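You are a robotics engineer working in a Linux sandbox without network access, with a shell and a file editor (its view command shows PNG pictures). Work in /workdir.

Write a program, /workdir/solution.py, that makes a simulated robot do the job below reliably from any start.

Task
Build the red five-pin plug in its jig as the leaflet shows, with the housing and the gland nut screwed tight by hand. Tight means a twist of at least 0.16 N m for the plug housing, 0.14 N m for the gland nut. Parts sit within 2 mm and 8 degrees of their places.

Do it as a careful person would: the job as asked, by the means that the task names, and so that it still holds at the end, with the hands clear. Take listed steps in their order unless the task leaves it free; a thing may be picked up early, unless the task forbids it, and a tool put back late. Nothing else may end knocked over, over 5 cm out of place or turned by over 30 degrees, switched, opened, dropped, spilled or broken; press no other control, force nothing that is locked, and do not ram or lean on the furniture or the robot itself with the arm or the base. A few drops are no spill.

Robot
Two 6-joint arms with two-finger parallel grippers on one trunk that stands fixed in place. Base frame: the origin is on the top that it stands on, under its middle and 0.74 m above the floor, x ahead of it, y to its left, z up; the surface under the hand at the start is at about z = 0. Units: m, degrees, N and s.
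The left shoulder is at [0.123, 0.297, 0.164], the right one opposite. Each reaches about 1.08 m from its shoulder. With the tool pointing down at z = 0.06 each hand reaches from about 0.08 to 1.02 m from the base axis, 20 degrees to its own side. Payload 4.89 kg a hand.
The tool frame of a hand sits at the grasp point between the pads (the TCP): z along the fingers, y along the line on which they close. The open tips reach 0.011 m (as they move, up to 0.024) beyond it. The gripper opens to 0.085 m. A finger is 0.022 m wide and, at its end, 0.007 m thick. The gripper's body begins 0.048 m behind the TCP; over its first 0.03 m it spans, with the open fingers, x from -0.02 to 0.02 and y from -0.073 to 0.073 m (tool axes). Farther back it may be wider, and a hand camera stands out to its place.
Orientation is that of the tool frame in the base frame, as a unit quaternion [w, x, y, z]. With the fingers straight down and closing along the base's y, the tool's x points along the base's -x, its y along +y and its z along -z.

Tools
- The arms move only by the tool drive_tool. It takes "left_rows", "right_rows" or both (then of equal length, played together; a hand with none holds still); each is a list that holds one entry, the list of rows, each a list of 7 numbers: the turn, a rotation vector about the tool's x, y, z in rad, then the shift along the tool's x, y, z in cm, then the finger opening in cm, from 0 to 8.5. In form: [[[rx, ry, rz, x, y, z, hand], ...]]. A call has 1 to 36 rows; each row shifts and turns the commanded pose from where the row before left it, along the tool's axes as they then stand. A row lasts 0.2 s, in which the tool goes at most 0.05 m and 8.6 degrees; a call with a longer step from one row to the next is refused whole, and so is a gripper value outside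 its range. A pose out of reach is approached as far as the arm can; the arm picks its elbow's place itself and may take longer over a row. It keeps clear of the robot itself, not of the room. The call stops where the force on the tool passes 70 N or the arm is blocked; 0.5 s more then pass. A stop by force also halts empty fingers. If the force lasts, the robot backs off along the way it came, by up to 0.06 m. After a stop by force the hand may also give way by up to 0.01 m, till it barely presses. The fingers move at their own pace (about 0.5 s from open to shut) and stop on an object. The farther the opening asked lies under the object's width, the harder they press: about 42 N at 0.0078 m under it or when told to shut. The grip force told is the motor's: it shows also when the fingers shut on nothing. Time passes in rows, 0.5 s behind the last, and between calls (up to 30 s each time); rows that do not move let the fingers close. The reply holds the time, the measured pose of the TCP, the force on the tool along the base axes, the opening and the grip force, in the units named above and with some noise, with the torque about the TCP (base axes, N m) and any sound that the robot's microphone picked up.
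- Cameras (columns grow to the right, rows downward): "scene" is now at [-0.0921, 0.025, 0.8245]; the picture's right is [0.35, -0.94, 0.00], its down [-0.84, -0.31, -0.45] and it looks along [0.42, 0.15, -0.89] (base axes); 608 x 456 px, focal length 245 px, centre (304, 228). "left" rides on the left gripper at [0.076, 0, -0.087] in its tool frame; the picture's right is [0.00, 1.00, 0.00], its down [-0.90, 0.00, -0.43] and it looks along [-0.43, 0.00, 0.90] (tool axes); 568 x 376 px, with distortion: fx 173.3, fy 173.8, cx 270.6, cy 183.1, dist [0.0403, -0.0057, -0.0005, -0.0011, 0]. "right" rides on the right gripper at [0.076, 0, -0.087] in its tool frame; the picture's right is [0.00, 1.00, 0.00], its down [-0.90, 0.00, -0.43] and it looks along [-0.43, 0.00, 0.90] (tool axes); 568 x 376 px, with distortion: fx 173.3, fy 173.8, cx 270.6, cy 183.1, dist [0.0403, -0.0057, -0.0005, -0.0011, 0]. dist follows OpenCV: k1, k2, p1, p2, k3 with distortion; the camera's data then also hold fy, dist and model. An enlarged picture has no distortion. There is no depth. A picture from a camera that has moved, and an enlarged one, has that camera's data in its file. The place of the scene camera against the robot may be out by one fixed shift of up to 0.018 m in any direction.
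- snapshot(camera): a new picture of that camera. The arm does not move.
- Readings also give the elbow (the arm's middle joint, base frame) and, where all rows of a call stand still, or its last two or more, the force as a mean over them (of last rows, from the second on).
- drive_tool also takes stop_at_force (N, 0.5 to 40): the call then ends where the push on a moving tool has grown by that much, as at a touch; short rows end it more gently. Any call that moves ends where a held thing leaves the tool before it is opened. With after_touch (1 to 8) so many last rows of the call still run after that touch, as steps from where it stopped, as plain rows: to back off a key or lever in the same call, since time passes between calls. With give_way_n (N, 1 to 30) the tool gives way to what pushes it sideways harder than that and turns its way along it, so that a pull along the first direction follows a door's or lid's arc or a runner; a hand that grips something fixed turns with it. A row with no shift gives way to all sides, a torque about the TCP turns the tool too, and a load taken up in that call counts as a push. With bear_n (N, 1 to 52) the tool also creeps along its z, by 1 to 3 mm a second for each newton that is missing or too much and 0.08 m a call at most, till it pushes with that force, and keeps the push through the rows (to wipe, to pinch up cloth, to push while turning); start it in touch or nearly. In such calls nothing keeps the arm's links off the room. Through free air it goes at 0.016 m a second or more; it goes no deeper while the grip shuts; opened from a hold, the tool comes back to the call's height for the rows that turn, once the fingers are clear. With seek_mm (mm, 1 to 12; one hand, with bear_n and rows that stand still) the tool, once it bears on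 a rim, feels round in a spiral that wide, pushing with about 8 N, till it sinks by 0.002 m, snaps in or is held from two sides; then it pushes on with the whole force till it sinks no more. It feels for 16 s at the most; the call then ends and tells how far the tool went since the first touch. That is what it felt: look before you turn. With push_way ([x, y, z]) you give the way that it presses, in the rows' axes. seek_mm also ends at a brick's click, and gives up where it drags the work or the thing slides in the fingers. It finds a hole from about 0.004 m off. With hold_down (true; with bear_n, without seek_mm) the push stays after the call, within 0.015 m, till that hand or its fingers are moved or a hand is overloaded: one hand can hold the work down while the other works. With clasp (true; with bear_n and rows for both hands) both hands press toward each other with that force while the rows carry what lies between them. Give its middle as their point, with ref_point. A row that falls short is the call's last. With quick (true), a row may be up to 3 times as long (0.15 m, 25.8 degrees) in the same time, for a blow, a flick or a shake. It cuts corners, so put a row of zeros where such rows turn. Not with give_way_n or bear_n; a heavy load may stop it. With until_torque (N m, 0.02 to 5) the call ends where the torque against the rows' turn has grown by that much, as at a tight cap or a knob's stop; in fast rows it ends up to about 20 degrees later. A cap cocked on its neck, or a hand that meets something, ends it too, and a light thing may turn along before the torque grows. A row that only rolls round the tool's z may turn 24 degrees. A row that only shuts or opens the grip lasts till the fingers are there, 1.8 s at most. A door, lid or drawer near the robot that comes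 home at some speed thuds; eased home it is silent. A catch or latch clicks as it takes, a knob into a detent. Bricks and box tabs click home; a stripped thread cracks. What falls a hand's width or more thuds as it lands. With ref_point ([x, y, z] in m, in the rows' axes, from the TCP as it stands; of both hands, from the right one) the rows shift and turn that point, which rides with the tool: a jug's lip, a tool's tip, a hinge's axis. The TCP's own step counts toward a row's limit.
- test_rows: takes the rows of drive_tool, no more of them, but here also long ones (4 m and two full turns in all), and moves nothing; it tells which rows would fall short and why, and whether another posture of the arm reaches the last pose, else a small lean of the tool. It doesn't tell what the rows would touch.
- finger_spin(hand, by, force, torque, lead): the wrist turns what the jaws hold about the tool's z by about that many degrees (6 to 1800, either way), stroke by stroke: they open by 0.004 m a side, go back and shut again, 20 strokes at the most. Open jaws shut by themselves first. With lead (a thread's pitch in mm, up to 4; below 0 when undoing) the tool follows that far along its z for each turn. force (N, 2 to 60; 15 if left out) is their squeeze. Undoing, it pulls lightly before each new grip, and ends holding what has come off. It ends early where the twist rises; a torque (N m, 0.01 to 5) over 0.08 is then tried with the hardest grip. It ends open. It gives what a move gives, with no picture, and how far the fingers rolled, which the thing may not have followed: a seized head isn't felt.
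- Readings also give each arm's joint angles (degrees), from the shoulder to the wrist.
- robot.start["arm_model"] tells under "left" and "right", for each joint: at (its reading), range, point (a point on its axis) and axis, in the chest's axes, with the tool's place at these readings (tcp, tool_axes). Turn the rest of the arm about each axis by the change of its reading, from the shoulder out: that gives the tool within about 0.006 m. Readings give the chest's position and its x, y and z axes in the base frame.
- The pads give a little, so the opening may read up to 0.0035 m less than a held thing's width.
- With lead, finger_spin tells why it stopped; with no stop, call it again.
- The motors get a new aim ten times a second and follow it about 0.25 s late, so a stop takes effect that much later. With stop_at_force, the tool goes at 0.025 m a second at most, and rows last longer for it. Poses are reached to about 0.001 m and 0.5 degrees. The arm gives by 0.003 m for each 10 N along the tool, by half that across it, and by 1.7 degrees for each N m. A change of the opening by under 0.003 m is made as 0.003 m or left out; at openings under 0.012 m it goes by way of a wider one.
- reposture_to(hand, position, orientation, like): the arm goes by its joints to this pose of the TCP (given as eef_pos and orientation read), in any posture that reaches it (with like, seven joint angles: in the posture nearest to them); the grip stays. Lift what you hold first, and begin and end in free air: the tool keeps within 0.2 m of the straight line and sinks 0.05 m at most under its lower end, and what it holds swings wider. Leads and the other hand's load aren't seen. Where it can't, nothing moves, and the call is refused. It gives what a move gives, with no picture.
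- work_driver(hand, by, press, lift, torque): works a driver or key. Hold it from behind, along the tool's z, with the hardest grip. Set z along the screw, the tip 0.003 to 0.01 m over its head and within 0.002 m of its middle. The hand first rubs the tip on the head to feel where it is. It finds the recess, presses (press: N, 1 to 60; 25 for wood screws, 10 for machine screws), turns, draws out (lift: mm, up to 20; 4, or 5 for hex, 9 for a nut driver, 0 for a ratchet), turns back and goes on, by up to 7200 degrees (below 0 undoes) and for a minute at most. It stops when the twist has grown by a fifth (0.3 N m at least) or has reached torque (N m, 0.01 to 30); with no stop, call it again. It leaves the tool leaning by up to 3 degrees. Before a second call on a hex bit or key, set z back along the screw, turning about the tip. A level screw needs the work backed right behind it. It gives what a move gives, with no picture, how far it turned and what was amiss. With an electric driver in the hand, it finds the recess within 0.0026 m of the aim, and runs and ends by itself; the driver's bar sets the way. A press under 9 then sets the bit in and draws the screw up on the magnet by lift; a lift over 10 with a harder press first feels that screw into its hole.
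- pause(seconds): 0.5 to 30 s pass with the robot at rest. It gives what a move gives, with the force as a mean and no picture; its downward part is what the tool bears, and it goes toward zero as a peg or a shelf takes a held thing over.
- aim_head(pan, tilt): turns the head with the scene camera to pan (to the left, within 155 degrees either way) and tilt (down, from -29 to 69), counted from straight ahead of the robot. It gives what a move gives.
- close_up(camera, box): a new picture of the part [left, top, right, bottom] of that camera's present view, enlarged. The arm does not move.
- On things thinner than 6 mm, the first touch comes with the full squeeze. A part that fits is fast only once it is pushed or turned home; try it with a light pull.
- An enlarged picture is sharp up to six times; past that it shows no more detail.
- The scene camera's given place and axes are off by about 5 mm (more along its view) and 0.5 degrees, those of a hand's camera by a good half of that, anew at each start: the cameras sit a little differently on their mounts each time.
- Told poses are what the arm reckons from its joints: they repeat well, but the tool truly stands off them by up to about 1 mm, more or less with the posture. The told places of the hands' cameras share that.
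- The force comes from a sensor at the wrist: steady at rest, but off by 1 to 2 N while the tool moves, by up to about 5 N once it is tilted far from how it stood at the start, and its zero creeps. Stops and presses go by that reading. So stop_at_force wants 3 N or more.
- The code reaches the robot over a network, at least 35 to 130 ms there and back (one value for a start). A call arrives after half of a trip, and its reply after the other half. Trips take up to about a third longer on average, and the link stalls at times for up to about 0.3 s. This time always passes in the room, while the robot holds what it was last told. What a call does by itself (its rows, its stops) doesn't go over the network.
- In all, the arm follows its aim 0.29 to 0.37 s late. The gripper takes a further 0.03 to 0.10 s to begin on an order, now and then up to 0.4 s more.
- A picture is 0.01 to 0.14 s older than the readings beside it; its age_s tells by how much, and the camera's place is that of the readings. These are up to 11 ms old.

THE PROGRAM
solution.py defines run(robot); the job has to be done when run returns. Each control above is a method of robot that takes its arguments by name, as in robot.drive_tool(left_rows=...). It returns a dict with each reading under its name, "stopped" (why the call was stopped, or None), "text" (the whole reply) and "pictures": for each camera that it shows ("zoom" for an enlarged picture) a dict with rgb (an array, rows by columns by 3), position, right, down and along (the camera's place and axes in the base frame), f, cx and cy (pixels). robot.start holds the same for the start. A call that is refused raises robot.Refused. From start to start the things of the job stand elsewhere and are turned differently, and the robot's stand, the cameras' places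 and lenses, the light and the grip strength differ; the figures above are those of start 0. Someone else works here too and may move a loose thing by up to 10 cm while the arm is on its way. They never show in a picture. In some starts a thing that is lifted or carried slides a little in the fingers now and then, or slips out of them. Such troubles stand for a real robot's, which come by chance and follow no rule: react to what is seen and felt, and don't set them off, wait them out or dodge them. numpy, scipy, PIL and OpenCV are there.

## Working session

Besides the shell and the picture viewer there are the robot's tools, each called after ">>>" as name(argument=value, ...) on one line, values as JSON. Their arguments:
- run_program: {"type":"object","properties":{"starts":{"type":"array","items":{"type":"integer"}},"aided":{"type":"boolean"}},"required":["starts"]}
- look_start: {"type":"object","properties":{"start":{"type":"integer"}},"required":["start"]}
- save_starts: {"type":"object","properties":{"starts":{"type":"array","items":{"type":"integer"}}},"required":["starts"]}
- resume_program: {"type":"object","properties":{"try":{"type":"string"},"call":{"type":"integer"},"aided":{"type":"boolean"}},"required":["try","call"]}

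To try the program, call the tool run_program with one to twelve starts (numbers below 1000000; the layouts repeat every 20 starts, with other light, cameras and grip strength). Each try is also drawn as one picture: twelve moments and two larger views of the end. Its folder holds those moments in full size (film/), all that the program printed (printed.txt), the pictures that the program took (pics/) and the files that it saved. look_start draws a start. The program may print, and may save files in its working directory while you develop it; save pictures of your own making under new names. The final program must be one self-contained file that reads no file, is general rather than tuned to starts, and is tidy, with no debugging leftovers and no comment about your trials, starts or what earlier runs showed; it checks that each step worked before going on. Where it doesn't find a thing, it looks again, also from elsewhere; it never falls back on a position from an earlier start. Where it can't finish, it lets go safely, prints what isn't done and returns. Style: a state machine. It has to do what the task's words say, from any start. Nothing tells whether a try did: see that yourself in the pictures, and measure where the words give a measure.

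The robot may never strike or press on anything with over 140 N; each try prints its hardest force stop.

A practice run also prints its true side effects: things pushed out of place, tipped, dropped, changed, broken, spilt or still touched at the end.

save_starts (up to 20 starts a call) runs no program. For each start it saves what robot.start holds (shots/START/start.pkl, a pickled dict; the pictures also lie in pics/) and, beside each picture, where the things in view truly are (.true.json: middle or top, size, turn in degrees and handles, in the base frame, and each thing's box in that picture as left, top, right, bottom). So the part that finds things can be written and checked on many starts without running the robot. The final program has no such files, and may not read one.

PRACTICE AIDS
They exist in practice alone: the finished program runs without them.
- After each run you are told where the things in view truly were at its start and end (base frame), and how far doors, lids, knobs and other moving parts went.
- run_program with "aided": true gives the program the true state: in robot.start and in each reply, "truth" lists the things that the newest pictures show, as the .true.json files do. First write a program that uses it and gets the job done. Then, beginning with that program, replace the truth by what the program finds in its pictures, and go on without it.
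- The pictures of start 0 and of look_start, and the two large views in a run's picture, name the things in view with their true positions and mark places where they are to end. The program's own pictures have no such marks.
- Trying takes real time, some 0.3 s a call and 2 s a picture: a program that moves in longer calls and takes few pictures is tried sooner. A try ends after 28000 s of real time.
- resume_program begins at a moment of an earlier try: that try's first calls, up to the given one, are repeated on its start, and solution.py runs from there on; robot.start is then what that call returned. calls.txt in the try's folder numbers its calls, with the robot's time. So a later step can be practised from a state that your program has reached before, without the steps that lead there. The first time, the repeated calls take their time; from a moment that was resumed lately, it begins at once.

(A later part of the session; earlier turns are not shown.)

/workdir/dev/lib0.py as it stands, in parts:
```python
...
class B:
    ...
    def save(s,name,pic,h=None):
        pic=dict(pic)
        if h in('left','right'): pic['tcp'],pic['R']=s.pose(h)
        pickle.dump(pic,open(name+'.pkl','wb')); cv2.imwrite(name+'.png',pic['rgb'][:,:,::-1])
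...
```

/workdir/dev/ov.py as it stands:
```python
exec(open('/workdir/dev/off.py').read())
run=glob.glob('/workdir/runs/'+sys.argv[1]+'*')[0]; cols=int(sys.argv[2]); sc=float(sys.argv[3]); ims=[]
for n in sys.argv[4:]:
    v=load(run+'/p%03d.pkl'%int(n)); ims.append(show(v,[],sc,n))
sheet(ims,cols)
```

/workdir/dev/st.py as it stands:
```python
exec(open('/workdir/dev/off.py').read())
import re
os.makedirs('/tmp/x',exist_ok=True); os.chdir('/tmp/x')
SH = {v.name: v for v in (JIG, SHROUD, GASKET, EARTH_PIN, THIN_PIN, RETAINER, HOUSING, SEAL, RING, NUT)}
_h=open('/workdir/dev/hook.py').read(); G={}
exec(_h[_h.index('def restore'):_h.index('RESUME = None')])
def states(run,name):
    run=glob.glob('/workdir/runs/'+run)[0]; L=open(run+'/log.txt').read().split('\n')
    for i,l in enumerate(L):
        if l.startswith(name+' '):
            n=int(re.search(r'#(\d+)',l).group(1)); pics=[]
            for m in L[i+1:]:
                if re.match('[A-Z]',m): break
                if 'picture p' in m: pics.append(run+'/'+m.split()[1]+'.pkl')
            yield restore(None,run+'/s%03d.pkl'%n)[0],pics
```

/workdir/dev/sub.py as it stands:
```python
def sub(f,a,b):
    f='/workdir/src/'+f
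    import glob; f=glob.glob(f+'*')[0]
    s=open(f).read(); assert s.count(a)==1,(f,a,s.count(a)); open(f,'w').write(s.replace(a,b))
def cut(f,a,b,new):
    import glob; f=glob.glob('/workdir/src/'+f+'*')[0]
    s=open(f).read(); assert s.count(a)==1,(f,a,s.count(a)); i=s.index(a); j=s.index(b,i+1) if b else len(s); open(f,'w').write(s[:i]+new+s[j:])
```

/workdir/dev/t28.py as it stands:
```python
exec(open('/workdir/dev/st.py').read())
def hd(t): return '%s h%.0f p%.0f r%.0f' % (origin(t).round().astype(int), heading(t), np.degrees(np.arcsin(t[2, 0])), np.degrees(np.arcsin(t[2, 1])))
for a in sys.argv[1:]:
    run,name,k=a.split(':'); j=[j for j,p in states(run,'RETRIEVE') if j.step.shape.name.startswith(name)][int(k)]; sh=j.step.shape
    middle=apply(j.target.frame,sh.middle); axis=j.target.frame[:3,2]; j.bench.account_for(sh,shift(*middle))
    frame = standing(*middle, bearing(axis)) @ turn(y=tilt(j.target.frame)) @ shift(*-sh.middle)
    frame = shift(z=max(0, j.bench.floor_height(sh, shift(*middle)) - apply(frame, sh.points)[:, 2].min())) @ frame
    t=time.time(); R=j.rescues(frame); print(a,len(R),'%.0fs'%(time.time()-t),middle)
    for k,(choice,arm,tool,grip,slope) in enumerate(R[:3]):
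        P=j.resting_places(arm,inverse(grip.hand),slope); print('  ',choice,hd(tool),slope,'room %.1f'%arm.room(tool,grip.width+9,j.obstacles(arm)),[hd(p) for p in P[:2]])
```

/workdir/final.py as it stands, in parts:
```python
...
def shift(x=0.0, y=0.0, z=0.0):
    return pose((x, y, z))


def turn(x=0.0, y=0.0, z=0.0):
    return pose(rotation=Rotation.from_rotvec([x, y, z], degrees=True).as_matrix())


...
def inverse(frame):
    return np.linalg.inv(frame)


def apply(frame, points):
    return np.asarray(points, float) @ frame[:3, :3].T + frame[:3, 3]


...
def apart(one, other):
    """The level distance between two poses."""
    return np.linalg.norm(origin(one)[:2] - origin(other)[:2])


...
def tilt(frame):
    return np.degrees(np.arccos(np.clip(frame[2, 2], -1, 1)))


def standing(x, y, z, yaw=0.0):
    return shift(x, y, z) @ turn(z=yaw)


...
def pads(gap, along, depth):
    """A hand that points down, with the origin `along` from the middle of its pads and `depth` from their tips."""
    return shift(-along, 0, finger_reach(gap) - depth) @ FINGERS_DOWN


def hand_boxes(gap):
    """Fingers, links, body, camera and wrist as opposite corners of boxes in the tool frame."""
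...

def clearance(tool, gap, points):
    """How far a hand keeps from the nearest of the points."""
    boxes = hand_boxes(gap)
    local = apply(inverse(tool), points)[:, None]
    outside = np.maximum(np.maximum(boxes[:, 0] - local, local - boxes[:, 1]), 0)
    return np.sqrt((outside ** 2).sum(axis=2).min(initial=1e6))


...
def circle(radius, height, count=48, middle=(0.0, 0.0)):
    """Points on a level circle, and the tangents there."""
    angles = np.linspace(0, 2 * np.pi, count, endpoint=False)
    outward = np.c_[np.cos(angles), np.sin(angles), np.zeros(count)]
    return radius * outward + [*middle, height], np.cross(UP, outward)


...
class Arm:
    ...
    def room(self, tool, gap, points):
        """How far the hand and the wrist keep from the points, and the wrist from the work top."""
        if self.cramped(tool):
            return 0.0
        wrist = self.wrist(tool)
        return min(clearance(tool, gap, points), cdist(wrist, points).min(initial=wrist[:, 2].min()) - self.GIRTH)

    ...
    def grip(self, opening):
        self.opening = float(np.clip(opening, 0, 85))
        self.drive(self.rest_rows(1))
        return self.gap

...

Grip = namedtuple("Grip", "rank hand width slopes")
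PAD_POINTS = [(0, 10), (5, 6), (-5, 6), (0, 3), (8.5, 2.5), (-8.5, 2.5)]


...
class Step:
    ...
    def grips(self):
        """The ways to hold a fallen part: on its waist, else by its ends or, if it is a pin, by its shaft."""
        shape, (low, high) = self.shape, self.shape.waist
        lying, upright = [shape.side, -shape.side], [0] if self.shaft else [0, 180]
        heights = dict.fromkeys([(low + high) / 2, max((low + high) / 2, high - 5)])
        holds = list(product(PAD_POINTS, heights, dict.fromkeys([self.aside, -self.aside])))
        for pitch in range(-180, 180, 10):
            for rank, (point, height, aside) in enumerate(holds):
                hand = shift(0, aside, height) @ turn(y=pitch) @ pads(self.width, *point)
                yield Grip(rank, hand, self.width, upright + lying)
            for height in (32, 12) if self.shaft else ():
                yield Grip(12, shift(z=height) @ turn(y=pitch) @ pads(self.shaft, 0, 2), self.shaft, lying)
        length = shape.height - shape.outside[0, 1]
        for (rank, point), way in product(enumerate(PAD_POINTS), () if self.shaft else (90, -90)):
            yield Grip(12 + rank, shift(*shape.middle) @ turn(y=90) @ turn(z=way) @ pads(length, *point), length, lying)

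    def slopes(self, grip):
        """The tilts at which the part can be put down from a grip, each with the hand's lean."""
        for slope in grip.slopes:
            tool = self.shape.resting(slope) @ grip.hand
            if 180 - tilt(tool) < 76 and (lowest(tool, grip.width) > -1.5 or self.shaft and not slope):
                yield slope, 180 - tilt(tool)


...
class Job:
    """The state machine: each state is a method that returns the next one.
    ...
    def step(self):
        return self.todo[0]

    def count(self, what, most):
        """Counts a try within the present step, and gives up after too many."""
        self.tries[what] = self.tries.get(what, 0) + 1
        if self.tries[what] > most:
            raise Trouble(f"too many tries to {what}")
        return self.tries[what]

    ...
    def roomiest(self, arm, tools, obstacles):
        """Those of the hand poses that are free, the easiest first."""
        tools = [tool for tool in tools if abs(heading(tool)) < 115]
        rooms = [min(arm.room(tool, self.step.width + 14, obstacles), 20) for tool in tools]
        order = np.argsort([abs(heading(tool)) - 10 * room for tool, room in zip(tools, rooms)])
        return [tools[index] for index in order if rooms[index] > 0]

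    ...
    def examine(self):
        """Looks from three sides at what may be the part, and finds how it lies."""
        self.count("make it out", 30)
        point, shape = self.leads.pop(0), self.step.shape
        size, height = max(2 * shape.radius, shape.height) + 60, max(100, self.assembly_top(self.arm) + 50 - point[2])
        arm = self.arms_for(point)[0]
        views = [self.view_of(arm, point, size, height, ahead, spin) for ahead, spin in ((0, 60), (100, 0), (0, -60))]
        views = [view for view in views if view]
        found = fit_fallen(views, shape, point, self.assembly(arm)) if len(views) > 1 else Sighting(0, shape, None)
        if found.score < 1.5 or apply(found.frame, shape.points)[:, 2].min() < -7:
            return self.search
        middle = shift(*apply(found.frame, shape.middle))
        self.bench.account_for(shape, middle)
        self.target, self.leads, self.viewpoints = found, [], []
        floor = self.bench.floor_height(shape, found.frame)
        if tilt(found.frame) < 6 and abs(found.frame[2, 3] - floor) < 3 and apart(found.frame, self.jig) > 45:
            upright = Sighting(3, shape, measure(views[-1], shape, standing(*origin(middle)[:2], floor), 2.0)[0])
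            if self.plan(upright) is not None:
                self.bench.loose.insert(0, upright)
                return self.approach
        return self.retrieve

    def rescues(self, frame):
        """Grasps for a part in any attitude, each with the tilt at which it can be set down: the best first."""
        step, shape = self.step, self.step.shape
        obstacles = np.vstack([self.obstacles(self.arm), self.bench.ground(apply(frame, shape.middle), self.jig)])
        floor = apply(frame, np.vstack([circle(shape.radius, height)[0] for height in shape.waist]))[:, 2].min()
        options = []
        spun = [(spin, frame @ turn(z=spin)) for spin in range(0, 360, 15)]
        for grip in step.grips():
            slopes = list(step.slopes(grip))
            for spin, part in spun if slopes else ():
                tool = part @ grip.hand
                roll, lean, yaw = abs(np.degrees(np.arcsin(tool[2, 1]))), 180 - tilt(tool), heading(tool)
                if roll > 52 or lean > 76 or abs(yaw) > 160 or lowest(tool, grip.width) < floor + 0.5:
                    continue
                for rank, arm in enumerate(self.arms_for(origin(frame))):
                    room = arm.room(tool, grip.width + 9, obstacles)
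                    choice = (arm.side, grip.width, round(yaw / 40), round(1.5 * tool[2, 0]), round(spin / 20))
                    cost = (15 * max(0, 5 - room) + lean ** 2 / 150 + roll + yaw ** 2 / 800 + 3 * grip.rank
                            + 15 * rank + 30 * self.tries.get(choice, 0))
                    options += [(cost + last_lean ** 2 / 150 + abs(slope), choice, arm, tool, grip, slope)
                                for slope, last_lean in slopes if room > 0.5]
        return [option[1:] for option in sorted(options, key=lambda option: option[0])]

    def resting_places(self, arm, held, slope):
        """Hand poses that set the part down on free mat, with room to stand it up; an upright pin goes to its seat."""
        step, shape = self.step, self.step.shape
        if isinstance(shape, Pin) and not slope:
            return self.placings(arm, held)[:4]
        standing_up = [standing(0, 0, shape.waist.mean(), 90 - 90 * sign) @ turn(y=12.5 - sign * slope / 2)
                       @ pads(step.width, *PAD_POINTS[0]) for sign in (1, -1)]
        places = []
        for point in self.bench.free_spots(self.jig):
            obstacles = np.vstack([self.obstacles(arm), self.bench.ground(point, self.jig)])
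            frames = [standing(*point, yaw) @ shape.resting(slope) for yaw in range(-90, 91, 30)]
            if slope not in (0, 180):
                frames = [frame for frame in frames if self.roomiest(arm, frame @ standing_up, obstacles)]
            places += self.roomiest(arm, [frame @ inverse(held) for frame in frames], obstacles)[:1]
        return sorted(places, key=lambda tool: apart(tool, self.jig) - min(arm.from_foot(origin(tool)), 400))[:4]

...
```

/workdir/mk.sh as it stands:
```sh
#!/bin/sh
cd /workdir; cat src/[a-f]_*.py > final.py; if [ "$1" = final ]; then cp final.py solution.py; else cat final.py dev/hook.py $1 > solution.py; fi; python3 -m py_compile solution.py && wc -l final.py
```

```bash
cd /workdir; python3 - <<'E'
exec(open('/workdir/dev/sub.py').read())
sub('a','''    """How far a hand keeps from the nearest of the points."""
    boxes = hand_boxes(gap)
    local = apply(inverse(tool), points)[:, None]
    outside = np.maximum(np.maximum(boxes[:, 0] - local, local - boxes[:, 1]), 0)
    return np.sqrt((outside ** 2).sum(axis=2).min(initial=1e6))
''','''    """How far a hand keeps from the nearest of the points, counted up to `enough`."""
    boxes = hand_boxes(gap)
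    local = apply(inverse(tool), points)
    near = (local > boxes.min(axis=(0, 1)) - enough) & (local < boxes.max(axis=(0, 1)) + enough)
    local = local[near.all(axis=1), None]
    outside = np.maximum(np.maximum(boxes[:, 0] - local, local - boxes[:, 1]), 0)
    return np.sqrt((outside ** 2).sum(axis=2).min(initial=enough ** 2))
''')
sub('a','def clearance(tool, gap, points):','def clearance(tool, gap, points, enough=20.0):')
sub('f','''        rooms = [min(arm.room(tool, self.step.width + 14, obstacles), 20) for tool in tools]''','''        rooms = [arm.room(tool, self.step.width + 14, obstacles) for tool in tools]''')
sub('f','''Grip = namedtuple("Grip", "rank hand width slopes")
PAD_POINTS = [(0, 10), (5, 6), (-5, 6), (0, 3), (8.5, 2.5), (-8.5, 2.5)]
''','''# A way to hold a fallen part: the hand's pose in the part's frame, the width between the pads,
# the tilts at which the part may be put down, and points of it that the fingers must stay above.
Grip = namedtuple("Grip", "rank hand width slopes underside")
PAD_POINTS = [(0, 10), (5, 6), (-5, 6), (0, 3), (8.5, 2.5), (-8.5, 2.5)]
TIPPED = 26     # a part let go at this tilt settles upright by itself
''')
cut('f','''        shape, (low, high) = self.shape, self.shape.waist''','''    def slopes(self, grip):''','''        shape, (low, high) = self.shape, self.shape.waist
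        lying, upright = [shape.side, -shape.side], [0] if self.shaft else [0, TIPPED, -TIPPED, 180]
        waist = np.vstack([circle(shape.radius, height)[0] for height in shape.waist])
        heights = dict.fromkeys([(low + high) / 2, max((low + high) / 2, high - 5)])
        holds = product(PAD_POINTS, heights, dict.fromkeys([self.aside, -self.aside]))
        for (rank, (point, height, aside)), pitch in product(enumerate(holds), range(-180, 180, 10)):
            hand = shift(0, aside, height) @ turn(y=pitch) @ pads(self.width, *point)
            yield Grip(rank, hand, self.width, upright + lying, waist)
        if self.shaft:
            for (rank, height), along, pitch in product(enumerate((32, 42, 22, 8)), (0, 8.5, -8.5), range(-180, 0, 10)):
                hand = shift(z=height) @ turn(y=pitch) @ pads(self.shaft, along, 2)
                for side in (hand, hand @ turn(z=180)):
                    yield Grip(12 + rank, side, self.shaft, lying, np.vstack([waist, circle(self.shaft / 2, height)[0]]))
        else:
            length = shape.height - shape.outside[0, 1]
            for (rank, point), way in product(enumerate(PAD_POINTS), (90, -90)):
                hand = shift(*shape.middle) @ turn(y=90) @ turn(z=way) @ pads(length, *point)
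                yield Grip(12 + rank, hand, length, lying, waist)

''')
sub('f','''            for (rank, height), along, pitch in product(enumerate((32, 42, 22, 8)), (0, 8.5, -8.5), range(-180, 0, 10)):
                hand = shift(z=height) @ turn(y=pitch) @ pads(self.shaft, along, 2)
                for side in (hand, hand @ turn(z=180)):
                    yield Grip(12 + rank, side, self.shaft, lying, np.vstack([waist, circle(self.shaft / 2, height)[0]]))
''','''            holds = product((0, 8.5, -8.5), (32, 22, 42, 8))
            for (rank, (along, height)), pitch in product(enumerate(holds), range(-180, 180, 10)):
                hand = shift(z=height) @ turn(y=pitch) @ pads(self.shaft, along, 2)
                yield Grip(12 + rank, hand, self.shaft, lying, np.vstack([waist, circle(self.shaft / 2, height)[0]]))
''')
sub('f','''        floor = apply(frame, np.vstack([circle(shape.radius, height)[0] for height in shape.waist]))[:, 2].min()
''','')
sub('f','''            slopes = list(step.slopes(grip))
''','''            slopes, floor = list(step.slopes(grip)), apply(frame, grip.underside)[:, 2].min()
''')
sub('f','''        standing_up = [standing(0, 0, shape.waist.mean(), 90 - 90 * sign) @ turn(y=12.5 - sign * slope / 2)
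''','''        standing_up = [standing(0, 0, shape.waist.mean(), 90 - 90 * sign) @ turn(y=10 - 0.45 * sign * slope)
''')
sub('f','''            if slope not in (0, 180):
''','''            if abs(slope) == shape.side:
''')
sub('f','''        if tilt(found.frame) < 6 and abs(found.frame[2, 3] - floor) < 3 and apart(found.frame, self.jig) > 45:
            upright''','''        stands = tilt(found.frame) < 6 and abs(found.frame[2, 3] - floor) < 3 and apart(found.frame, self.jig) > 45
        if stands and not isinstance(shape, Pin) and self.count("take it standing", 30) % 3:
            upright''')
E
./mk.sh; awk 'length>120{print FILENAME":"FNR": "$0}' src/*.py; python3 dev/t28.py 048_start157:shroud:1 048_start157:shroud:4 048_start152:earth:0 048_start156:earth:0
```

```text
1707 final.py
048_start157:shroud:1 815 4s [ 401.12 -247.89   29.16]
   ('right', 56, 0, -1, 9) [ 385 -248   38] h2 p-32 r0 0 room 4.7 ['[160 336  41] h30 p70 r0', '[ 151 -290   41] h0 p70 r0']
   ('right', 56, 0, -1, 8) [ 404 -250   39] h5 p-31 r15 0 room 20.0 ['[158 335  22] h30 p70 r0']
   ('right', 56, 0, -1, 8) [ 391 -251   37] h5 p-31 r15 0 room 20.0 ['[158 335  35] h30 p70 r0']
048_start157:shroud:4 1395 6s [300.17  20.56  29.55]
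   ('left', 56, 0, -1, 9) [303  21  40] h-1 p-32 r0 0 room 20.0 []
   ('right', 56, 0, -1, 8) [303  18  40] h3 p-32 r15 0 room 12.6 ['[158 335  22] h30 p70 r0']
   ('right', 56, 0, -1, 10) [303  23  40] h-4 p-32 r-15 0 room 12.9 ['[158 335  22] h30 p70 r0']
048_start152:earth:0 36 2s [222.36 100.29  16.56]
   ('right', 7, -2, 0, 9) [231  78  36] h-69 p-3 r0 -88 room 5.5 ['[272 250  26] h0 p-8 r0', '[132 180  26] h0 p-8 r0']
   ('right', 7, 3, 0, 0) [231  78  36] h111 p3 r0 88 room 5.5 ['[120 102  26] h-90 p8 r0', '[ 99 161  26] h60 p8 r0']
   ('left', 7, -2, 0, 9) [231  78  36] h-69 p-3 r0 -88 room 6.1 ['[370  58  26] h-90 p-8 r0', '[142  80  26] h0 p-8 r0']
048_start156:earth:0 0 2s [ 347.87 -121.7     8.55]
```

```bash
cd /workdir; python3 - <<'E'
exec(open('/workdir/dev/sub.py').read())
sub('f','''cost + last_lean ** 2 / 150 + abs(slope), choice''','''cost + last_lean ** 2 / 150 + slope ** 2 / 100, choice''')
sub('f','''        if stands and not isinstance(shape, Pin) and self.count''','''        if stands and (floor or not isinstance(shape, Pin)) and self.count''')
E
cat > dev/pins.py <<'E'
DROP = [.9, 0, 1, 1, 1, 1, 1, 0, 0, 0, 0, 0]; TUMBLE = 1; NEAR = 0
_ns2 = Job.next_step
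def _stop2(self, p):
    n = _ns2(self, p); return n if len(self.fitted) < 7 else None
Job.next_step = _stop2
E
./mk.sh "dev/force.py dev/pins.py"; awk 'length>120{print FILENAME":"FNR": "$0}' src/*.py
```

```text
1707 final.py
```

>>> run_program(starts=[160,163,164,168,172,175,176,177])

```text
start 160: the program ran to its end; ended at 792 s after 517 calls; force stops 0; side effects: none; picture: runs/051_start160/film.png
truly, at the start (base frame, m): plug shroud middle [0.316, 0.352, 0.031], turned -99.0 degrees; pin retainer middle [0.373, -0.035, 0.01], turned -78.0 degrees; gasket middle [0.234, 0.367, 0.007], turned -99.0 degrees; cable seal middle [0.386, -0.099, 0.013], turned -78.0 degrees; clamp ring middle [0.397, -0.15, 0.01], turned -78.0 degrees; plug housing middle [0.329, 0.436, 0.036], turned -99.0 degrees; gland nut middle [0.248, 0.453, 0.017], turned -99.0 degrees; five-pin plug leaflet middle [0.588, 0.102, 0.133], turned -94.0 degrees; gland tray middle [0.384, -0.089, 0.007], turned -78.0 degrees; housing tray middle [0.283, 0.401, 0.007], turned -99.0 degrees; pin holder middle [0.135, 0.109, 0.014], turned -76.0 degrees; electric cross screwdriver middle [0.339, 0.92, 0.159], turned -90.0 degrees
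truly, at the end (base frame, m): plug shroud middle [0.298, 0.15, 0.039], turned -89.0 degrees; pin retainer middle [0.373, -0.035, 0.01], turned -78.0 degrees; gasket middle [0.301, 0.15, 0.052], turned -100.0 degrees; cable seal middle [0.386, -0.099, 0.013], turned -78.0 degrees; clamp ring middle [0.397, -0.15, 0.01], turned -78.0 degrees; thick earth pin middle [0.287, 0.15, 0.05], turned -11.0 degrees; thin pin middle [0.296, 0.162, 0.05], turned -52.0 degrees; thin pin middle [0.311, 0.158, 0.05], turned -53.0 degrees; thin pin middle [0.311, 0.142, 0.05], turned -129.0 degrees; thin pin middle [0.296, 0.137, 0.05], turned -76.0 degrees; plug housing middle [0.329, 0.436, 0.036], turned -99.0 degrees; gland nut middle [0.249, 0.453, 0.017], turned -99.0 degrees; pin holder middle [0.135, 0.108, 0.014], turned -76.0 degrees; housing tray middle [0.283, 0.401, 0.007], turned -99.0 degrees; five-pin plug leaflet middle [0.588, 0.102, 0.133], turned -94.0 degrees; gland tray middle [0.384, -0.089, 0.007], turned -78.0 degrees
earth pin: slipped out of the fingers
thin pin: slipped out of the fingers
thin pin: slipped out of the fingers
thin pin: slipped out of the fingers
thin pin: slipped out of the fingers
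real 1853 s, pictures 74

start 163: the program ran to its end; ended at 1012 s after 392 calls; force stops 0; side effects: none; picture: runs/051_start163/film.png
truly, at the start (base frame, m): plug shroud middle [0.315, 0.295, 0.031], turned -77.0 degrees; pin retainer middle [0.316, -0.045, 0.01], turned -88.0 degrees; gasket middle [0.235, 0.276, 0.007], turned -77.0 degrees; cable seal middle [0.319, -0.11, 0.013], turned -88.0 degrees; clamp ring middle [0.321, -0.162, 0.01], turned -88.0 degrees; plug housing middle [0.295, 0.377, 0.036], turned -77.0 degrees; gland nut middle [0.214, 0.361, 0.017], turned -77.0 degrees; five-pin plug leaflet middle [0.512, 0.086, 0.133], turned -91.0 degrees; housing tray middle [0.266, 0.327, 0.007], turned -77.0 degrees; gland tray middle [0.318, -0.1, 0.007], turned -88.0 degrees
truly, at the end (base frame, m): plug shroud middle [0.198, 0.1, 0.039], turned -90.0 degrees; pin retainer middle [0.316, -0.045, 0.01], turned -88.0 degrees; gasket middle [0.2, 0.1, 0.052], turned -81.0 degrees; cable seal middle [0.319, -0.11, 0.013], turned -88.0 degrees; clamp ring middle [0.321, -0.162, 0.01], turned -88.0 degrees; thick earth pin middle [0.187, 0.1, 0.05], turned -33.0 degrees; thin pin middle [0.179, 0.063, 0.016], turned -122.0 degrees; thin pin middle [0.196, 0.087, 0.05], turned -40.0 degrees; thin pin middle [0.211, 0.108, 0.05], turned -100.0 degrees; thin pin middle [0.211, 0.092, 0.05], turned 140.0 degrees; plug housing middle [0.295, 0.377, 0.036], turned -77.0 degrees; housing tray middle [0.266, 0.327, 0.007], turned -77.0 degrees; pin holder middle [0.122, -0.093, 0.014], turned -68.0 degrees; gland tray middle [0.318, -0.1, 0.007], turned -88.0 degrees; five-pin plug leaflet middle [0.512, 0.086, 0.133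], turned -91.0 degrees
earth pin: slipped out of the fingers
thin pin: slipped out of the fingers
thin pin: slipped out of the fingers
thin pin: slipped out of the fingers
thin pin: slipped out of the fingers
Stopped: too many tries to retrieve it. Not done: thin pin, retainer, housing, cable seal, clamp ring, gland nut.
real 2458 s, pictures 90

start 164: the program ran to its end; ended at 1154 s after 421 calls; force stops 0; side effects: none; picture: runs/051_start164/film.png
truly, at the start (base frame, m): plug shroud middle [0.285, 0.244, 0.031], turned -120.0 degrees; pin retainer middle [0.285, -0.085, 0.01], turned -122.0 degrees; gasket middle [0.214, 0.286, 0.007], turned -120.0 degrees; cable seal middle [0.25, -0.14, 0.013], turned -122.0 degrees; clamp ring middle [0.223, -0.184, 0.01], turned -122.0 degrees; plug housing middle [0.327, 0.319, 0.036], turned -120.0 degrees; gland nut middle [0.257, 0.362, 0.017], turned -120.0 degrees; five-pin plug leaflet middle [0.532, 0.161, 0.133], turned -93.0 degrees; housing tray middle [0.272, 0.302, 0.007], turned -120.0 degrees; gland tray middle [0.256, -0.132, 0.007], turned -122.0 degrees
truly, at the end (base frame, m): plug shroud middle [0.248, 0.1, 0.039], turned -91.0 degrees; pin retainer middle [0.285, -0.085, 0.01], turned -122.0 degrees; gasket middle [0.251, 0.1, 0.052], turned -123.0 degrees; cable seal middle [0.25, -0.14, 0.013], turned -122.0 degrees; clamp ring middle [0.223, -0.184, 0.01], turned -122.0 degrees; thick earth pin middle [0.237, 0.1, 0.05], turned -137.0 degrees; thin pin middle [0.241, 0.178, 0.004], turned -46.0 degrees; plug housing middle [0.327, 0.318, 0.036], turned -120.0 degrees; gland nut middle [0.257, 0.362, 0.017], turned -120.0 degrees; housing tray middle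 [0.272, 0.302, 0.007], turned -120.0 degrees; five-pin plug leaflet middle [0.532, 0.161, 0.133], turned -93.0 degrees; pin holder middle [0.096, -0.046, 0.014], turned -90.0 degrees
shroud: slipped out of the fingers
earth pin: slipped out of the fingers
thin pin: slipped out of the fingers
thin pin: slipped out of the fingers
thin pin: slipped out of the fingers
thin pin: slipped out of the fingers
Stopped: too many tries to retrieve it. Not done: thin pin, retainer, housing, cable seal, clamp ring, gland nut.
real 2586 s, pictures 97

start 168: the program ran to its end; ended at 1114 s after 371 calls; force stops 0; side effects: none; picture: runs/051_start168/film.png
truly, at the start (base frame, m): plug shroud middle [0.331, 0.216, 0.031], turned -62.0 degrees; pin retainer middle [0.283, -0.194, 0.01], turned -74.0 degrees; gasket middle [0.257, 0.178, 0.007], turned -62.0 degrees; cable seal middle [0.301, -0.256, 0.013], turned -74.0 degrees; clamp ring middle [0.315, -0.306, 0.01], turned -74.0 degrees; plug housing middle [0.29, 0.291, 0.036], turned -62.0 degrees; gland nut middle [0.216, 0.255, 0.017], turned -62.0 degrees; five-pin plug leaflet middle [0.602, 0.079, 0.133], turned -92.0 degrees; housing tray middle [0.274, 0.235, 0.007], turned -62.0 degrees; tower leaflet middle [0.614, -0.78, 0.133], turned -90.0 degrees
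truly, at the end (base frame, m): plug shroud middle [0.298, 0.0, 0.039], turned -90.0 degrees; pin retainer middle [0.283, -0.194, 0.01], turned -74.0 degrees; gasket middle [0.3, 0.0, 0.052], turned -63.0 degrees; cable seal middle [0.301, -0.256, 0.013], turned -74.0 degrees; clamp ring middle [0.315, -0.306, 0.01], turned -74.0 degrees; thick earth pin middle [0.287, 0.0, 0.05], turned -151.0 degrees; thin pin middle [0.156, 0.009, 0.038], turned -93.0 degrees; thin pin middle [0.311, -0.008, 0.05], turned -46.0 degrees; thin pin middle [0.311, 0.008, 0.05], turned 104.0 degrees; thin pin middle [0.19, -0.038, 0.004], turned 171.0 degrees; plug housing middle [0.29, 0.291, 0.036], turned -62.0 degrees; gland nut middle [0.216, 0.255, 0.017], turned -62.0 degrees; housing tray middle [0.274, 0.235, 0.007], turned -62.0 degrees; pin holder middle [0.153, -0.051, 0.014], turned -93.0 degrees; electric cross screwdriver middle [0.339, 0.77, 0.159], turned -90.0 degrees; gland tray middle [0.298, -0.247, 0.007], turned -74.0 degrees
earth pin: slipped out of the fingers
thin pin: slipped out of the fingers
thin pin: slipped out of the fingers
thin pin: slipped out of the fingers
Stopped: too many tries to retrieve it. Not done: thin pin, thin pin, retainer, housing, cable seal, clamp ring, gland nut.
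real 2519 s, pictures 92

start 172: the program ran to its end; ended at 1088 s after 686 calls; force stops 0; side effects: none; picture: runs/051_start172/film.png
truly, at the start (base frame, m): plug shroud middle [0.336, 0.337, 0.031], turned -104.0 degrees; pin retainer middle [0.321, -0.042, 0.01], turned -94.0 degrees; gasket middle [0.256, 0.358, 0.007], turned -104.0 degrees; cable seal middle [0.316, -0.107, 0.013], turned -94.0 degrees; clamp ring middle [0.313, -0.159, 0.01], turned -94.0 degrees; plug housing middle [0.356, 0.42, 0.036], turned -104.0 degrees; five-pin plug leaflet middle [0.534, 0.034, 0.133], turned -94.0 degrees; gland tray middle [0.317, -0.097, 0.007], turned -94.0 degrees; housing tray middle [0.307, 0.389, 0.007], turned -104.0 degrees
truly, at the end (base frame, m): plug shroud middle [0.248, 0.15, 0.039], turned -90.0 degrees; pin retainer middle [0.321, -0.042, 0.01], turned -94.0 degrees; gasket middle [0.25, 0.151, 0.052], turned -107.0 degrees; cable seal middle [0.316, -0.107, 0.013], turned -94.0 degrees; clamp ring middle [0.313, -0.159, 0.01], turned -94.0 degrees; thick earth pin middle [0.141, 0.235, 0.005], turned -86.0 degrees; thin pin middle [0.203, 0.009, 0.038], turned -92.0 degrees; plug housing middle [0.357, 0.428, 0.036], turned -99.0 degrees; gland nut middle [0.277, 0.442, 0.017], turned -104.0 degrees; housing tray middle [0.307, 0.389, 0.007], turned -104.0 degrees; electric cross screwdriver middle [0.289, 0.92, 0.159], turned -90.0 degrees; pin holder middle [0.201, -0.051, 0.014], turned -92.0 degrees
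shroud: slipped out of the fingers
earth pin: slipped out of the fingers
Stopped: too many tries to retrieve it. Not done: earth pin, thin pin, thin pin, thin pin, thin pin, retainer, housing, cable seal, clamp ring, gland nut.
real 2470 s, pictures 67

start 175: the program ran to its end; ended at 821 s after 267 calls; force stops 0; side effects: none; picture: runs/051_start175/film.png
truly, at the start (base frame, m): plug shroud middle [0.203, 0.131, 0.031], turned -99.0 degrees; pin retainer middle [0.269, -0.214, 0.01], turned -95.0 degrees; gasket middle [0.122, 0.146, 0.007], turned -99.0 degrees; cable seal middle [0.263, -0.278, 0.013], turned -95.0 degrees; clamp ring middle [0.259, -0.33, 0.01], turned -95.0 degrees; plug housing middle [0.216, 0.215, 0.036], turned -99.0 degrees; gland nut middle [0.136, 0.232, 0.017], turned -99.0 degrees; five-pin plug leaflet middle [0.463, 0.055, 0.133], turned -94.0 degrees; scorched tier middle [0.28, -0.59, 0.021], turned -90.0 degrees; gland tray middle [0.264, -0.268, 0.007], turned -95.0 degrees; tower lid middle [0.175, -0.59, 0.007], turned -90.0 degrees; socket tier middle [0.28, -0.69, 0.021], turned -90.0 degrees; pin holder middle [0.133, -0.233, 0.014], turned -76.0 degrees; charger tier middle [0.175, -0.69, 0.015], turned -90.0 degrees
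truly, at the end (base frame, m): plug shroud middle [0.198, -0.05, 0.039], turned -90.0 degrees; pin retainer middle [0.269, -0.214, 0.01], turned -95.0 degrees; gasket middle [0.2, -0.049, 0.052], turned -100.0 degrees; cable seal middle [0.263, -0.278, 0.013], turned -95.0 degrees; clamp ring middle [0.259, -0.33, 0.01], turned -95.0 degrees; thick earth pin middle [0.169, -0.089, 0.017], turned -128.0 degrees; thin pin middle [0.119, -0.175, 0.038], turned -76.0 degrees; thin pin middle [0.126, -0.204, 0.038], turned -76.0 degrees; thin pin middle [0.14, -0.263, 0.038], turned -76.0 degrees; thin pin middle [0.147, -0.292, 0.038], turned -76.0 degrees; plug housing middle [0.216, 0.215, 0.036], turned -99.0 degrees; gland nut middle [0.136, 0.232, 0.017], turned -99.0 degrees; five-pin plug leaflet middle [0.463, 0.055, 0.133], turned -94.0 degrees; pin holder middle [0.133, -0.233, 0.014], turned -76.0 degrees; housing tray middle [0.17, 0.18, 0.007], turned -99.0 degrees; gland tray middle [0.264, -0.268, 0.007], turned -95.0 degrees
shroud: slipped out of the fingers
earth pin: slipped out of the fingers
Stopped: too many tries to retrieve it. Not done: earth pin, thin pin, thin pin, thin pin, thin pin, retainer, housing, cable seal, clamp ring, gland nut.
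real 2145 s, pictures 67

start 176: the program ran to its end; ended at 1016 s after 345 calls; force stops 0; side effects: none; picture: runs/051_start176/film.png
truly, at the start (base frame, m): plug shroud middle [0.322, 0.206, 0.031], turned -59.0 degrees; pin retainer middle [0.38, -0.127, 0.01], turned -82.0 degrees; gasket middle [0.251, 0.164, 0.007], turned -59.0 degrees; cable seal middle [0.39, -0.192, 0.013], turned -82.0 degrees; clamp ring middle [0.397, -0.243, 0.01], turned -82.0 degrees; plug housing middle [0.278, 0.279, 0.036], turned -59.0 degrees; gland nut middle [0.206, 0.239, 0.017], turned -59.0 degrees; five-pin plug leaflet middle [0.597, -0.116, 0.133], turned -93.0 degrees; gland tray middle [0.388, -0.182, 0.007], turned -82.0 degrees; scorched tier middle [0.38, -0.54, 0.021], turned -90.0 degrees; pin holder middle [0.202, -0.068, 0.014], turned -62.0 degrees; housing tray middle [0.265, 0.222, 0.007], turned -59.0 degrees
truly, at the end (base frame, m): plug shroud middle [0.298, 0.0, 0.039], turned -91.0 degrees; pin retainer middle [0.38, -0.127, 0.01], turned -82.0 degrees; gasket middle [0.301, 0.001, 0.052], turned -59.0 degrees; cable seal middle [0.39, -0.192, 0.013], turned -82.0 degrees; clamp ring middle [0.397, -0.243, 0.01], turned -82.0 degrees; thick earth pin middle [0.287, 0.001, 0.05], turned -29.0 degrees; thin pin middle [0.311, -0.008, 0.05], turned -138.0 degrees; thin pin middle [0.187, -0.041, 0.038], turned -62.0 degrees; thin pin middle [0.216, -0.094, 0.038], turned -62.0 degrees; thin pin middle [0.298, -0.065, 0.004], turned 79.0 degrees; plug housing middle [0.278, 0.279, 0.036], turned -59.0 degrees; gland nut middle [0.206, 0.239, 0.017], turned -59.0 degrees; housing tray middle [0.265, 0.222, 0.007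], turned -59.0 degrees; pin holder middle [0.202, -0.068, 0.014], turned -62.0 degrees; gland tray middle [0.388, -0.182, 0.007], turned -82.0 degrees; five-pin plug leaflet middle [0.597, -0.116, 0.133], turned -93.0 degrees
shroud: slipped out of the fingers
earth pin: slipped out of the fingers
thin pin: slipped out of the fingers
thin pin: slipped out of the fingers
Stopped: too many tries to retrieve it. Not done: thin pin, thin pin, thin pin, retainer, housing, cable seal, clamp ring, gland nut.
real 2456 s, pictures 84

start 177: the program ran to its end; ended at 1672 s after 678 calls; force stops 0; side effects: none; picture: runs/051_start177/film.png
truly, at the start (base frame, m): plug shroud middle [0.249, 0.146, 0.031], turned -86.0 degrees; pin retainer middle [0.255, -0.148, 0.01], turned -85.0 degrees; gasket middle [0.167, 0.141, 0.007], turned -86.0 degrees; cable seal middle [0.26, -0.213, 0.013], turned -85.0 degrees; clamp ring middle [0.264, -0.265, 0.01], turned -85.0 degrees; plug housing middle [0.242, 0.231, 0.036], turned -86.0 degrees; gland nut middle [0.16, 0.228, 0.017], turned -86.0 degrees; five-pin plug leaflet middle [0.454, 0.052, 0.133], turned -89.0 degrees; scorched tier middle [0.28, -0.54, 0.021], turned -90.0 degrees; socket tier middle [0.28, -0.64, 0.021], turned -90.0 degrees; tower leaflet middle [0.514, -0.78, 0.133], turned -90.0 degrees; gland tray middle [0.259, -0.203, 0.007], turned -85.0 degrees
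truly, at the end (base frame, m): plug shroud middle [0.198, 0.0, 0.039], turned -90.0 degrees; pin retainer middle [0.256, -0.148, 0.01], turned -86.0 degrees; gasket middle [0.2, 0.0, 0.052], turned -85.0 degrees; cable seal middle [0.261, -0.213, 0.013], turned -86.0 degrees; clamp ring middle [0.265, -0.265, 0.01], turned -86.0 degrees; thick earth pin middle [0.187, 0.0, 0.05], turned -93.0 degrees; thin pin middle [0.211, -0.008, 0.05], turned 134.0 degrees; thin pin middle [0.211, 0.008, 0.05], turned -70.0 degrees; thin pin middle [0.196, 0.013, 0.05], turned -80.0 degrees; thin pin middle [0.196, -0.013, 0.05], turned 13.0 degrees; plug housing middle [0.242, 0.231, 0.036], turned -86.0 degrees; gland nut middle [0.16, 0.228, 0.017], turned -86.0 degrees; pin holder middle [0.098, -0.122, 0.014], turned -73.0 degrees; housing tray middle [0.205, 0.186, 0.007], turned -86.0 degrees; gland tray middle [0.26, -0.203, 0.007], turned -86.0 degrees; five-pin plug leaflet middle [0.492, 0.06, 0.133], turned -80.0 degrees
earth pin: slipped out of the fingers
thin pin: slipped out of the fingers
thin pin: slipped out of the fingers
thin pin: slipped out of the fingers
thin pin: slipped out of the fingers
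real 3159 s, pictures 136
```

```bash
cd /workdir; python3 dev/sum.py 051 | cut -c1-420; i=0; for s in 163 164 168 172 175 176; do n=$(grep -c "picture p" runs/051_start$s/log.txt); python3 dev/ov.py 051_start$s 1 0.8 $((n-1)); cp v.png /tmp/v$s.png; done; python3 -c "
from PIL import Image
ims=[Image.open(f'/tmp/v{i}.png') for i in (163,164,168,172,175,176)]
w,h=ims[0].size; o=Image.new('RGB',(3*w,2*h))
for k,i in enumerate(ims): o.paste(i,(k%3*w,k//3*h))
o.save('v.png')"
```

```text
051_start160 gasket:sa(30)pclilililililiDsse(30)a(30)pclirv | earth pin:sa(15)pXvsseRclirv | thin pin:sapXvsseRDsseRclirv | thin pin:sssssa(45)pXsseRclirv | thin pin:sa(45)pXssapclirv | thin pin:sa(30)pXv
051_start163 gasket:sa(30)pclirv | earth pin:sapXssapclirv | thin pin:sapXvsseRDsseRclirv | thin pin:sapXv | thin pin:sssssapXv | thin pin:sssssapXvsseReReReReReReReReReReRG Stopped: too many tries to retrieve it. Not done: thin pin, retainer, housing, cable se
051_start164 shroud:sapXsseRDssapclirv | gasket:sa(30)pclirv | earth pin:sapXssapclirv | thin pin:sapXv | thin pin:sssssapXvsseRclirv | thin pin:sssssapXsseRclirv | thin pin:sapXvsseReReReReReReReReReReRG Stopped: too many tries to retrieve it. Not done: thin pin, retainer, housing, cable se
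051_start168 earth pin:sapXsseRDsseRclirv | thin pin:sapXv | thin pin:sssssapXvsseRDsseRclirv | thin pin:sssssapXsseReReReReReReReReReReRG Stopped: too many tries to retrieve it. Not done: thin pin, thin pin, retainer, housing
051_start172 shroud:sapXsseRDssapclirv | gasket:sa(30)pclirv | earth pin:sapXvsseRDsseResseReReReReReReReReRG Stopped: too many tries to retrieve it. Not done: earth pin, thin pin, thin pin, thin p
051_start175 shroud:sapXsseRDssapclirv | earth pin:ssa(15)pXvsseReReReReReReReReReReRG Stopped: too many tries to retrieve it. Not done: earth pin, thin pin, thin pin, thin p
051_start176 shroud:sapXsseRDsseRDssapclirv | earth pin:sapXssapclirv | thin pin:sapXvsseRclirv | thin pin:sapXvsseReReReReReReReReReReRG Stopped: too many tries to retrieve it. Not done: thin pin, thin pin, thin pin, retaine
051_start177 gasket:sapclirvPv | earth pin:sapXvsseReRDsseResseRclirv | thin pin:sapXvsseRDsseRDsseRDsseRclirv | thin pin:sssasssassapXvsseRDsseRclirv | thin pin:sssasssasssssapXvsseRDsseRclirv | thin pin:sssasssassssasssasssasssssapXssapclirv
```

View /workdir/v.png

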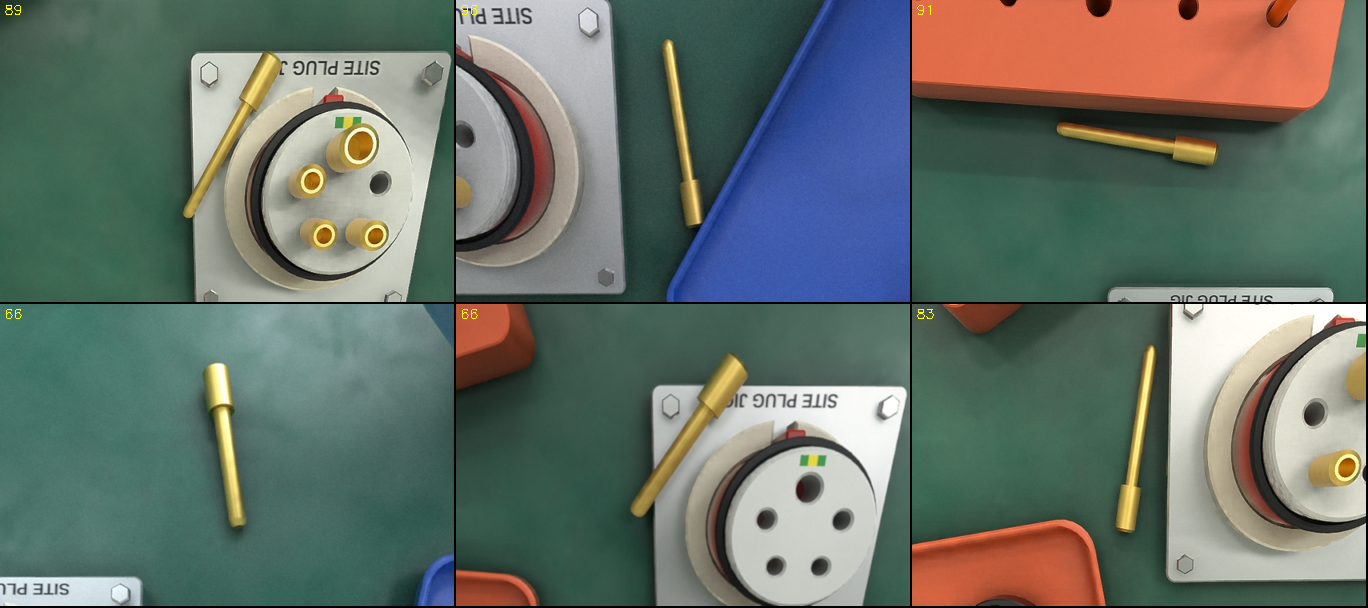

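```bash
cd /workdir && wc -l src/* && cat mk.sh && cat lg.sh && python3 dev/sum.py 051
```

```text
  149 src/a_base.py
  167 src/b_shapes.py
  370 src/c_vision.py
  180 src/d_arm.py
  124 src/e_bench.py
  717 src/f_job.py
 1707 total
#!/bin/sh
cd /workdir; cat src/[a-f]_*.py > final.py; if [ "$1" = final ]; then cp final.py solution.py; else cat final.py dev/hook.py $1 > solution.py; fi; python3 -m py_compile solution.py && wc -l final.py
#!/bin/sh
# lg.sh run from to [n]
sed -n "/$2/,/$3/p" /workdir/runs/$1*/log.txt | grep -v "miss .*deg $\|tier\|tower\|tray\|holder\|leaflet\|screwdr" | sed 's/ real.*//; s/; the commanded.*//; s/.s line, as far.*//; s/^ *//; s/ Tz -*0.0[0-9]*//' | cut -c1-${5:-150} | head -${4:-60}
051_start160 gasket:sa(30)pclilililililiDsse(30)a(30)pclirv | earth pin:sa(15)pXvsseRclirv | thin pin:sapXvsseRDsseRclirv | thin pin:sssssa(45)pXsseRclirv | thin pin:sa(45)pXssapclirv | thin pin:sa(30)pXv
051_start163 gasket:sa(30)pclirv | earth pin:sapXssapclirv | thin pin:sapXvsseRDsseRclirv | thin pin:sapXv | thin pin:sssssapXv | thin pin:sssssapXvsseReReReReReReReReReReRG Stopped: too many tries to retrieve it. Not done: thin pin, retainer, housing, cable se
051_start164 shroud:sapXsseRDssapclirv | gasket:sa(30)pclirv | earth pin:sapXssapclirv | thin pin:sapXv | thin pin:sssssapXvsseRclirv | thin pin:sssssapXsseRclirv | thin pin:sapXvsseReReReReReReReReReReRG Stopped: too many tries to retrieve it. Not done: thin pin, retainer, housing, cable se
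051_start168 earth pin:sapXsseRDsseRclirv | thin pin:sapXv | thin pin:sssssapXvsseRDsseRclirv | thin pin:sssssapXsseReReReReReReReReReReRG Stopped: too many tries to retrieve it. Not done: thin pin, thin pin, retainer, housing
051_start172 shroud:sapXsseRDssapclirv | gasket:sa(30)pclirv | earth pin:sapXvsseRDsseResseReReReReReReReReRG Stopped: too many tries to retrieve it. Not done: earth pin, thin pin, thin pin, thin p
051_start175 shroud:sapXsseRDssapclirv | earth pin:ssa(15)pXvsseReReReReReReReReReReRG Stopped: too many tries to retrieve it. Not done: earth pin, thin pin, thin pin, thin p
051_start176 shroud:sapXsseRDsseRDssapclirv | earth pin:sapXssapclirv | thin pin:sapXvsseRclirv | thin pin:sapXvsseReReReReReReReReReReRG Stopped: too many tries to retrieve it. Not done: thin pin, thin pin, thin pin, retaine
051_start177 gasket:sapclirvPv | earth pin:sapXvsseReRDsseResseRclirv | thin pin:sapXvsseRDsseRDsseRDsseRclirv | thin pin:sssasssassapXvsseRDsseRclirv | thin pin:sssasssasssssapXvsseRDsseRclirv | thin pin:sssasssassssasssasssasssssapXssapclirv
```

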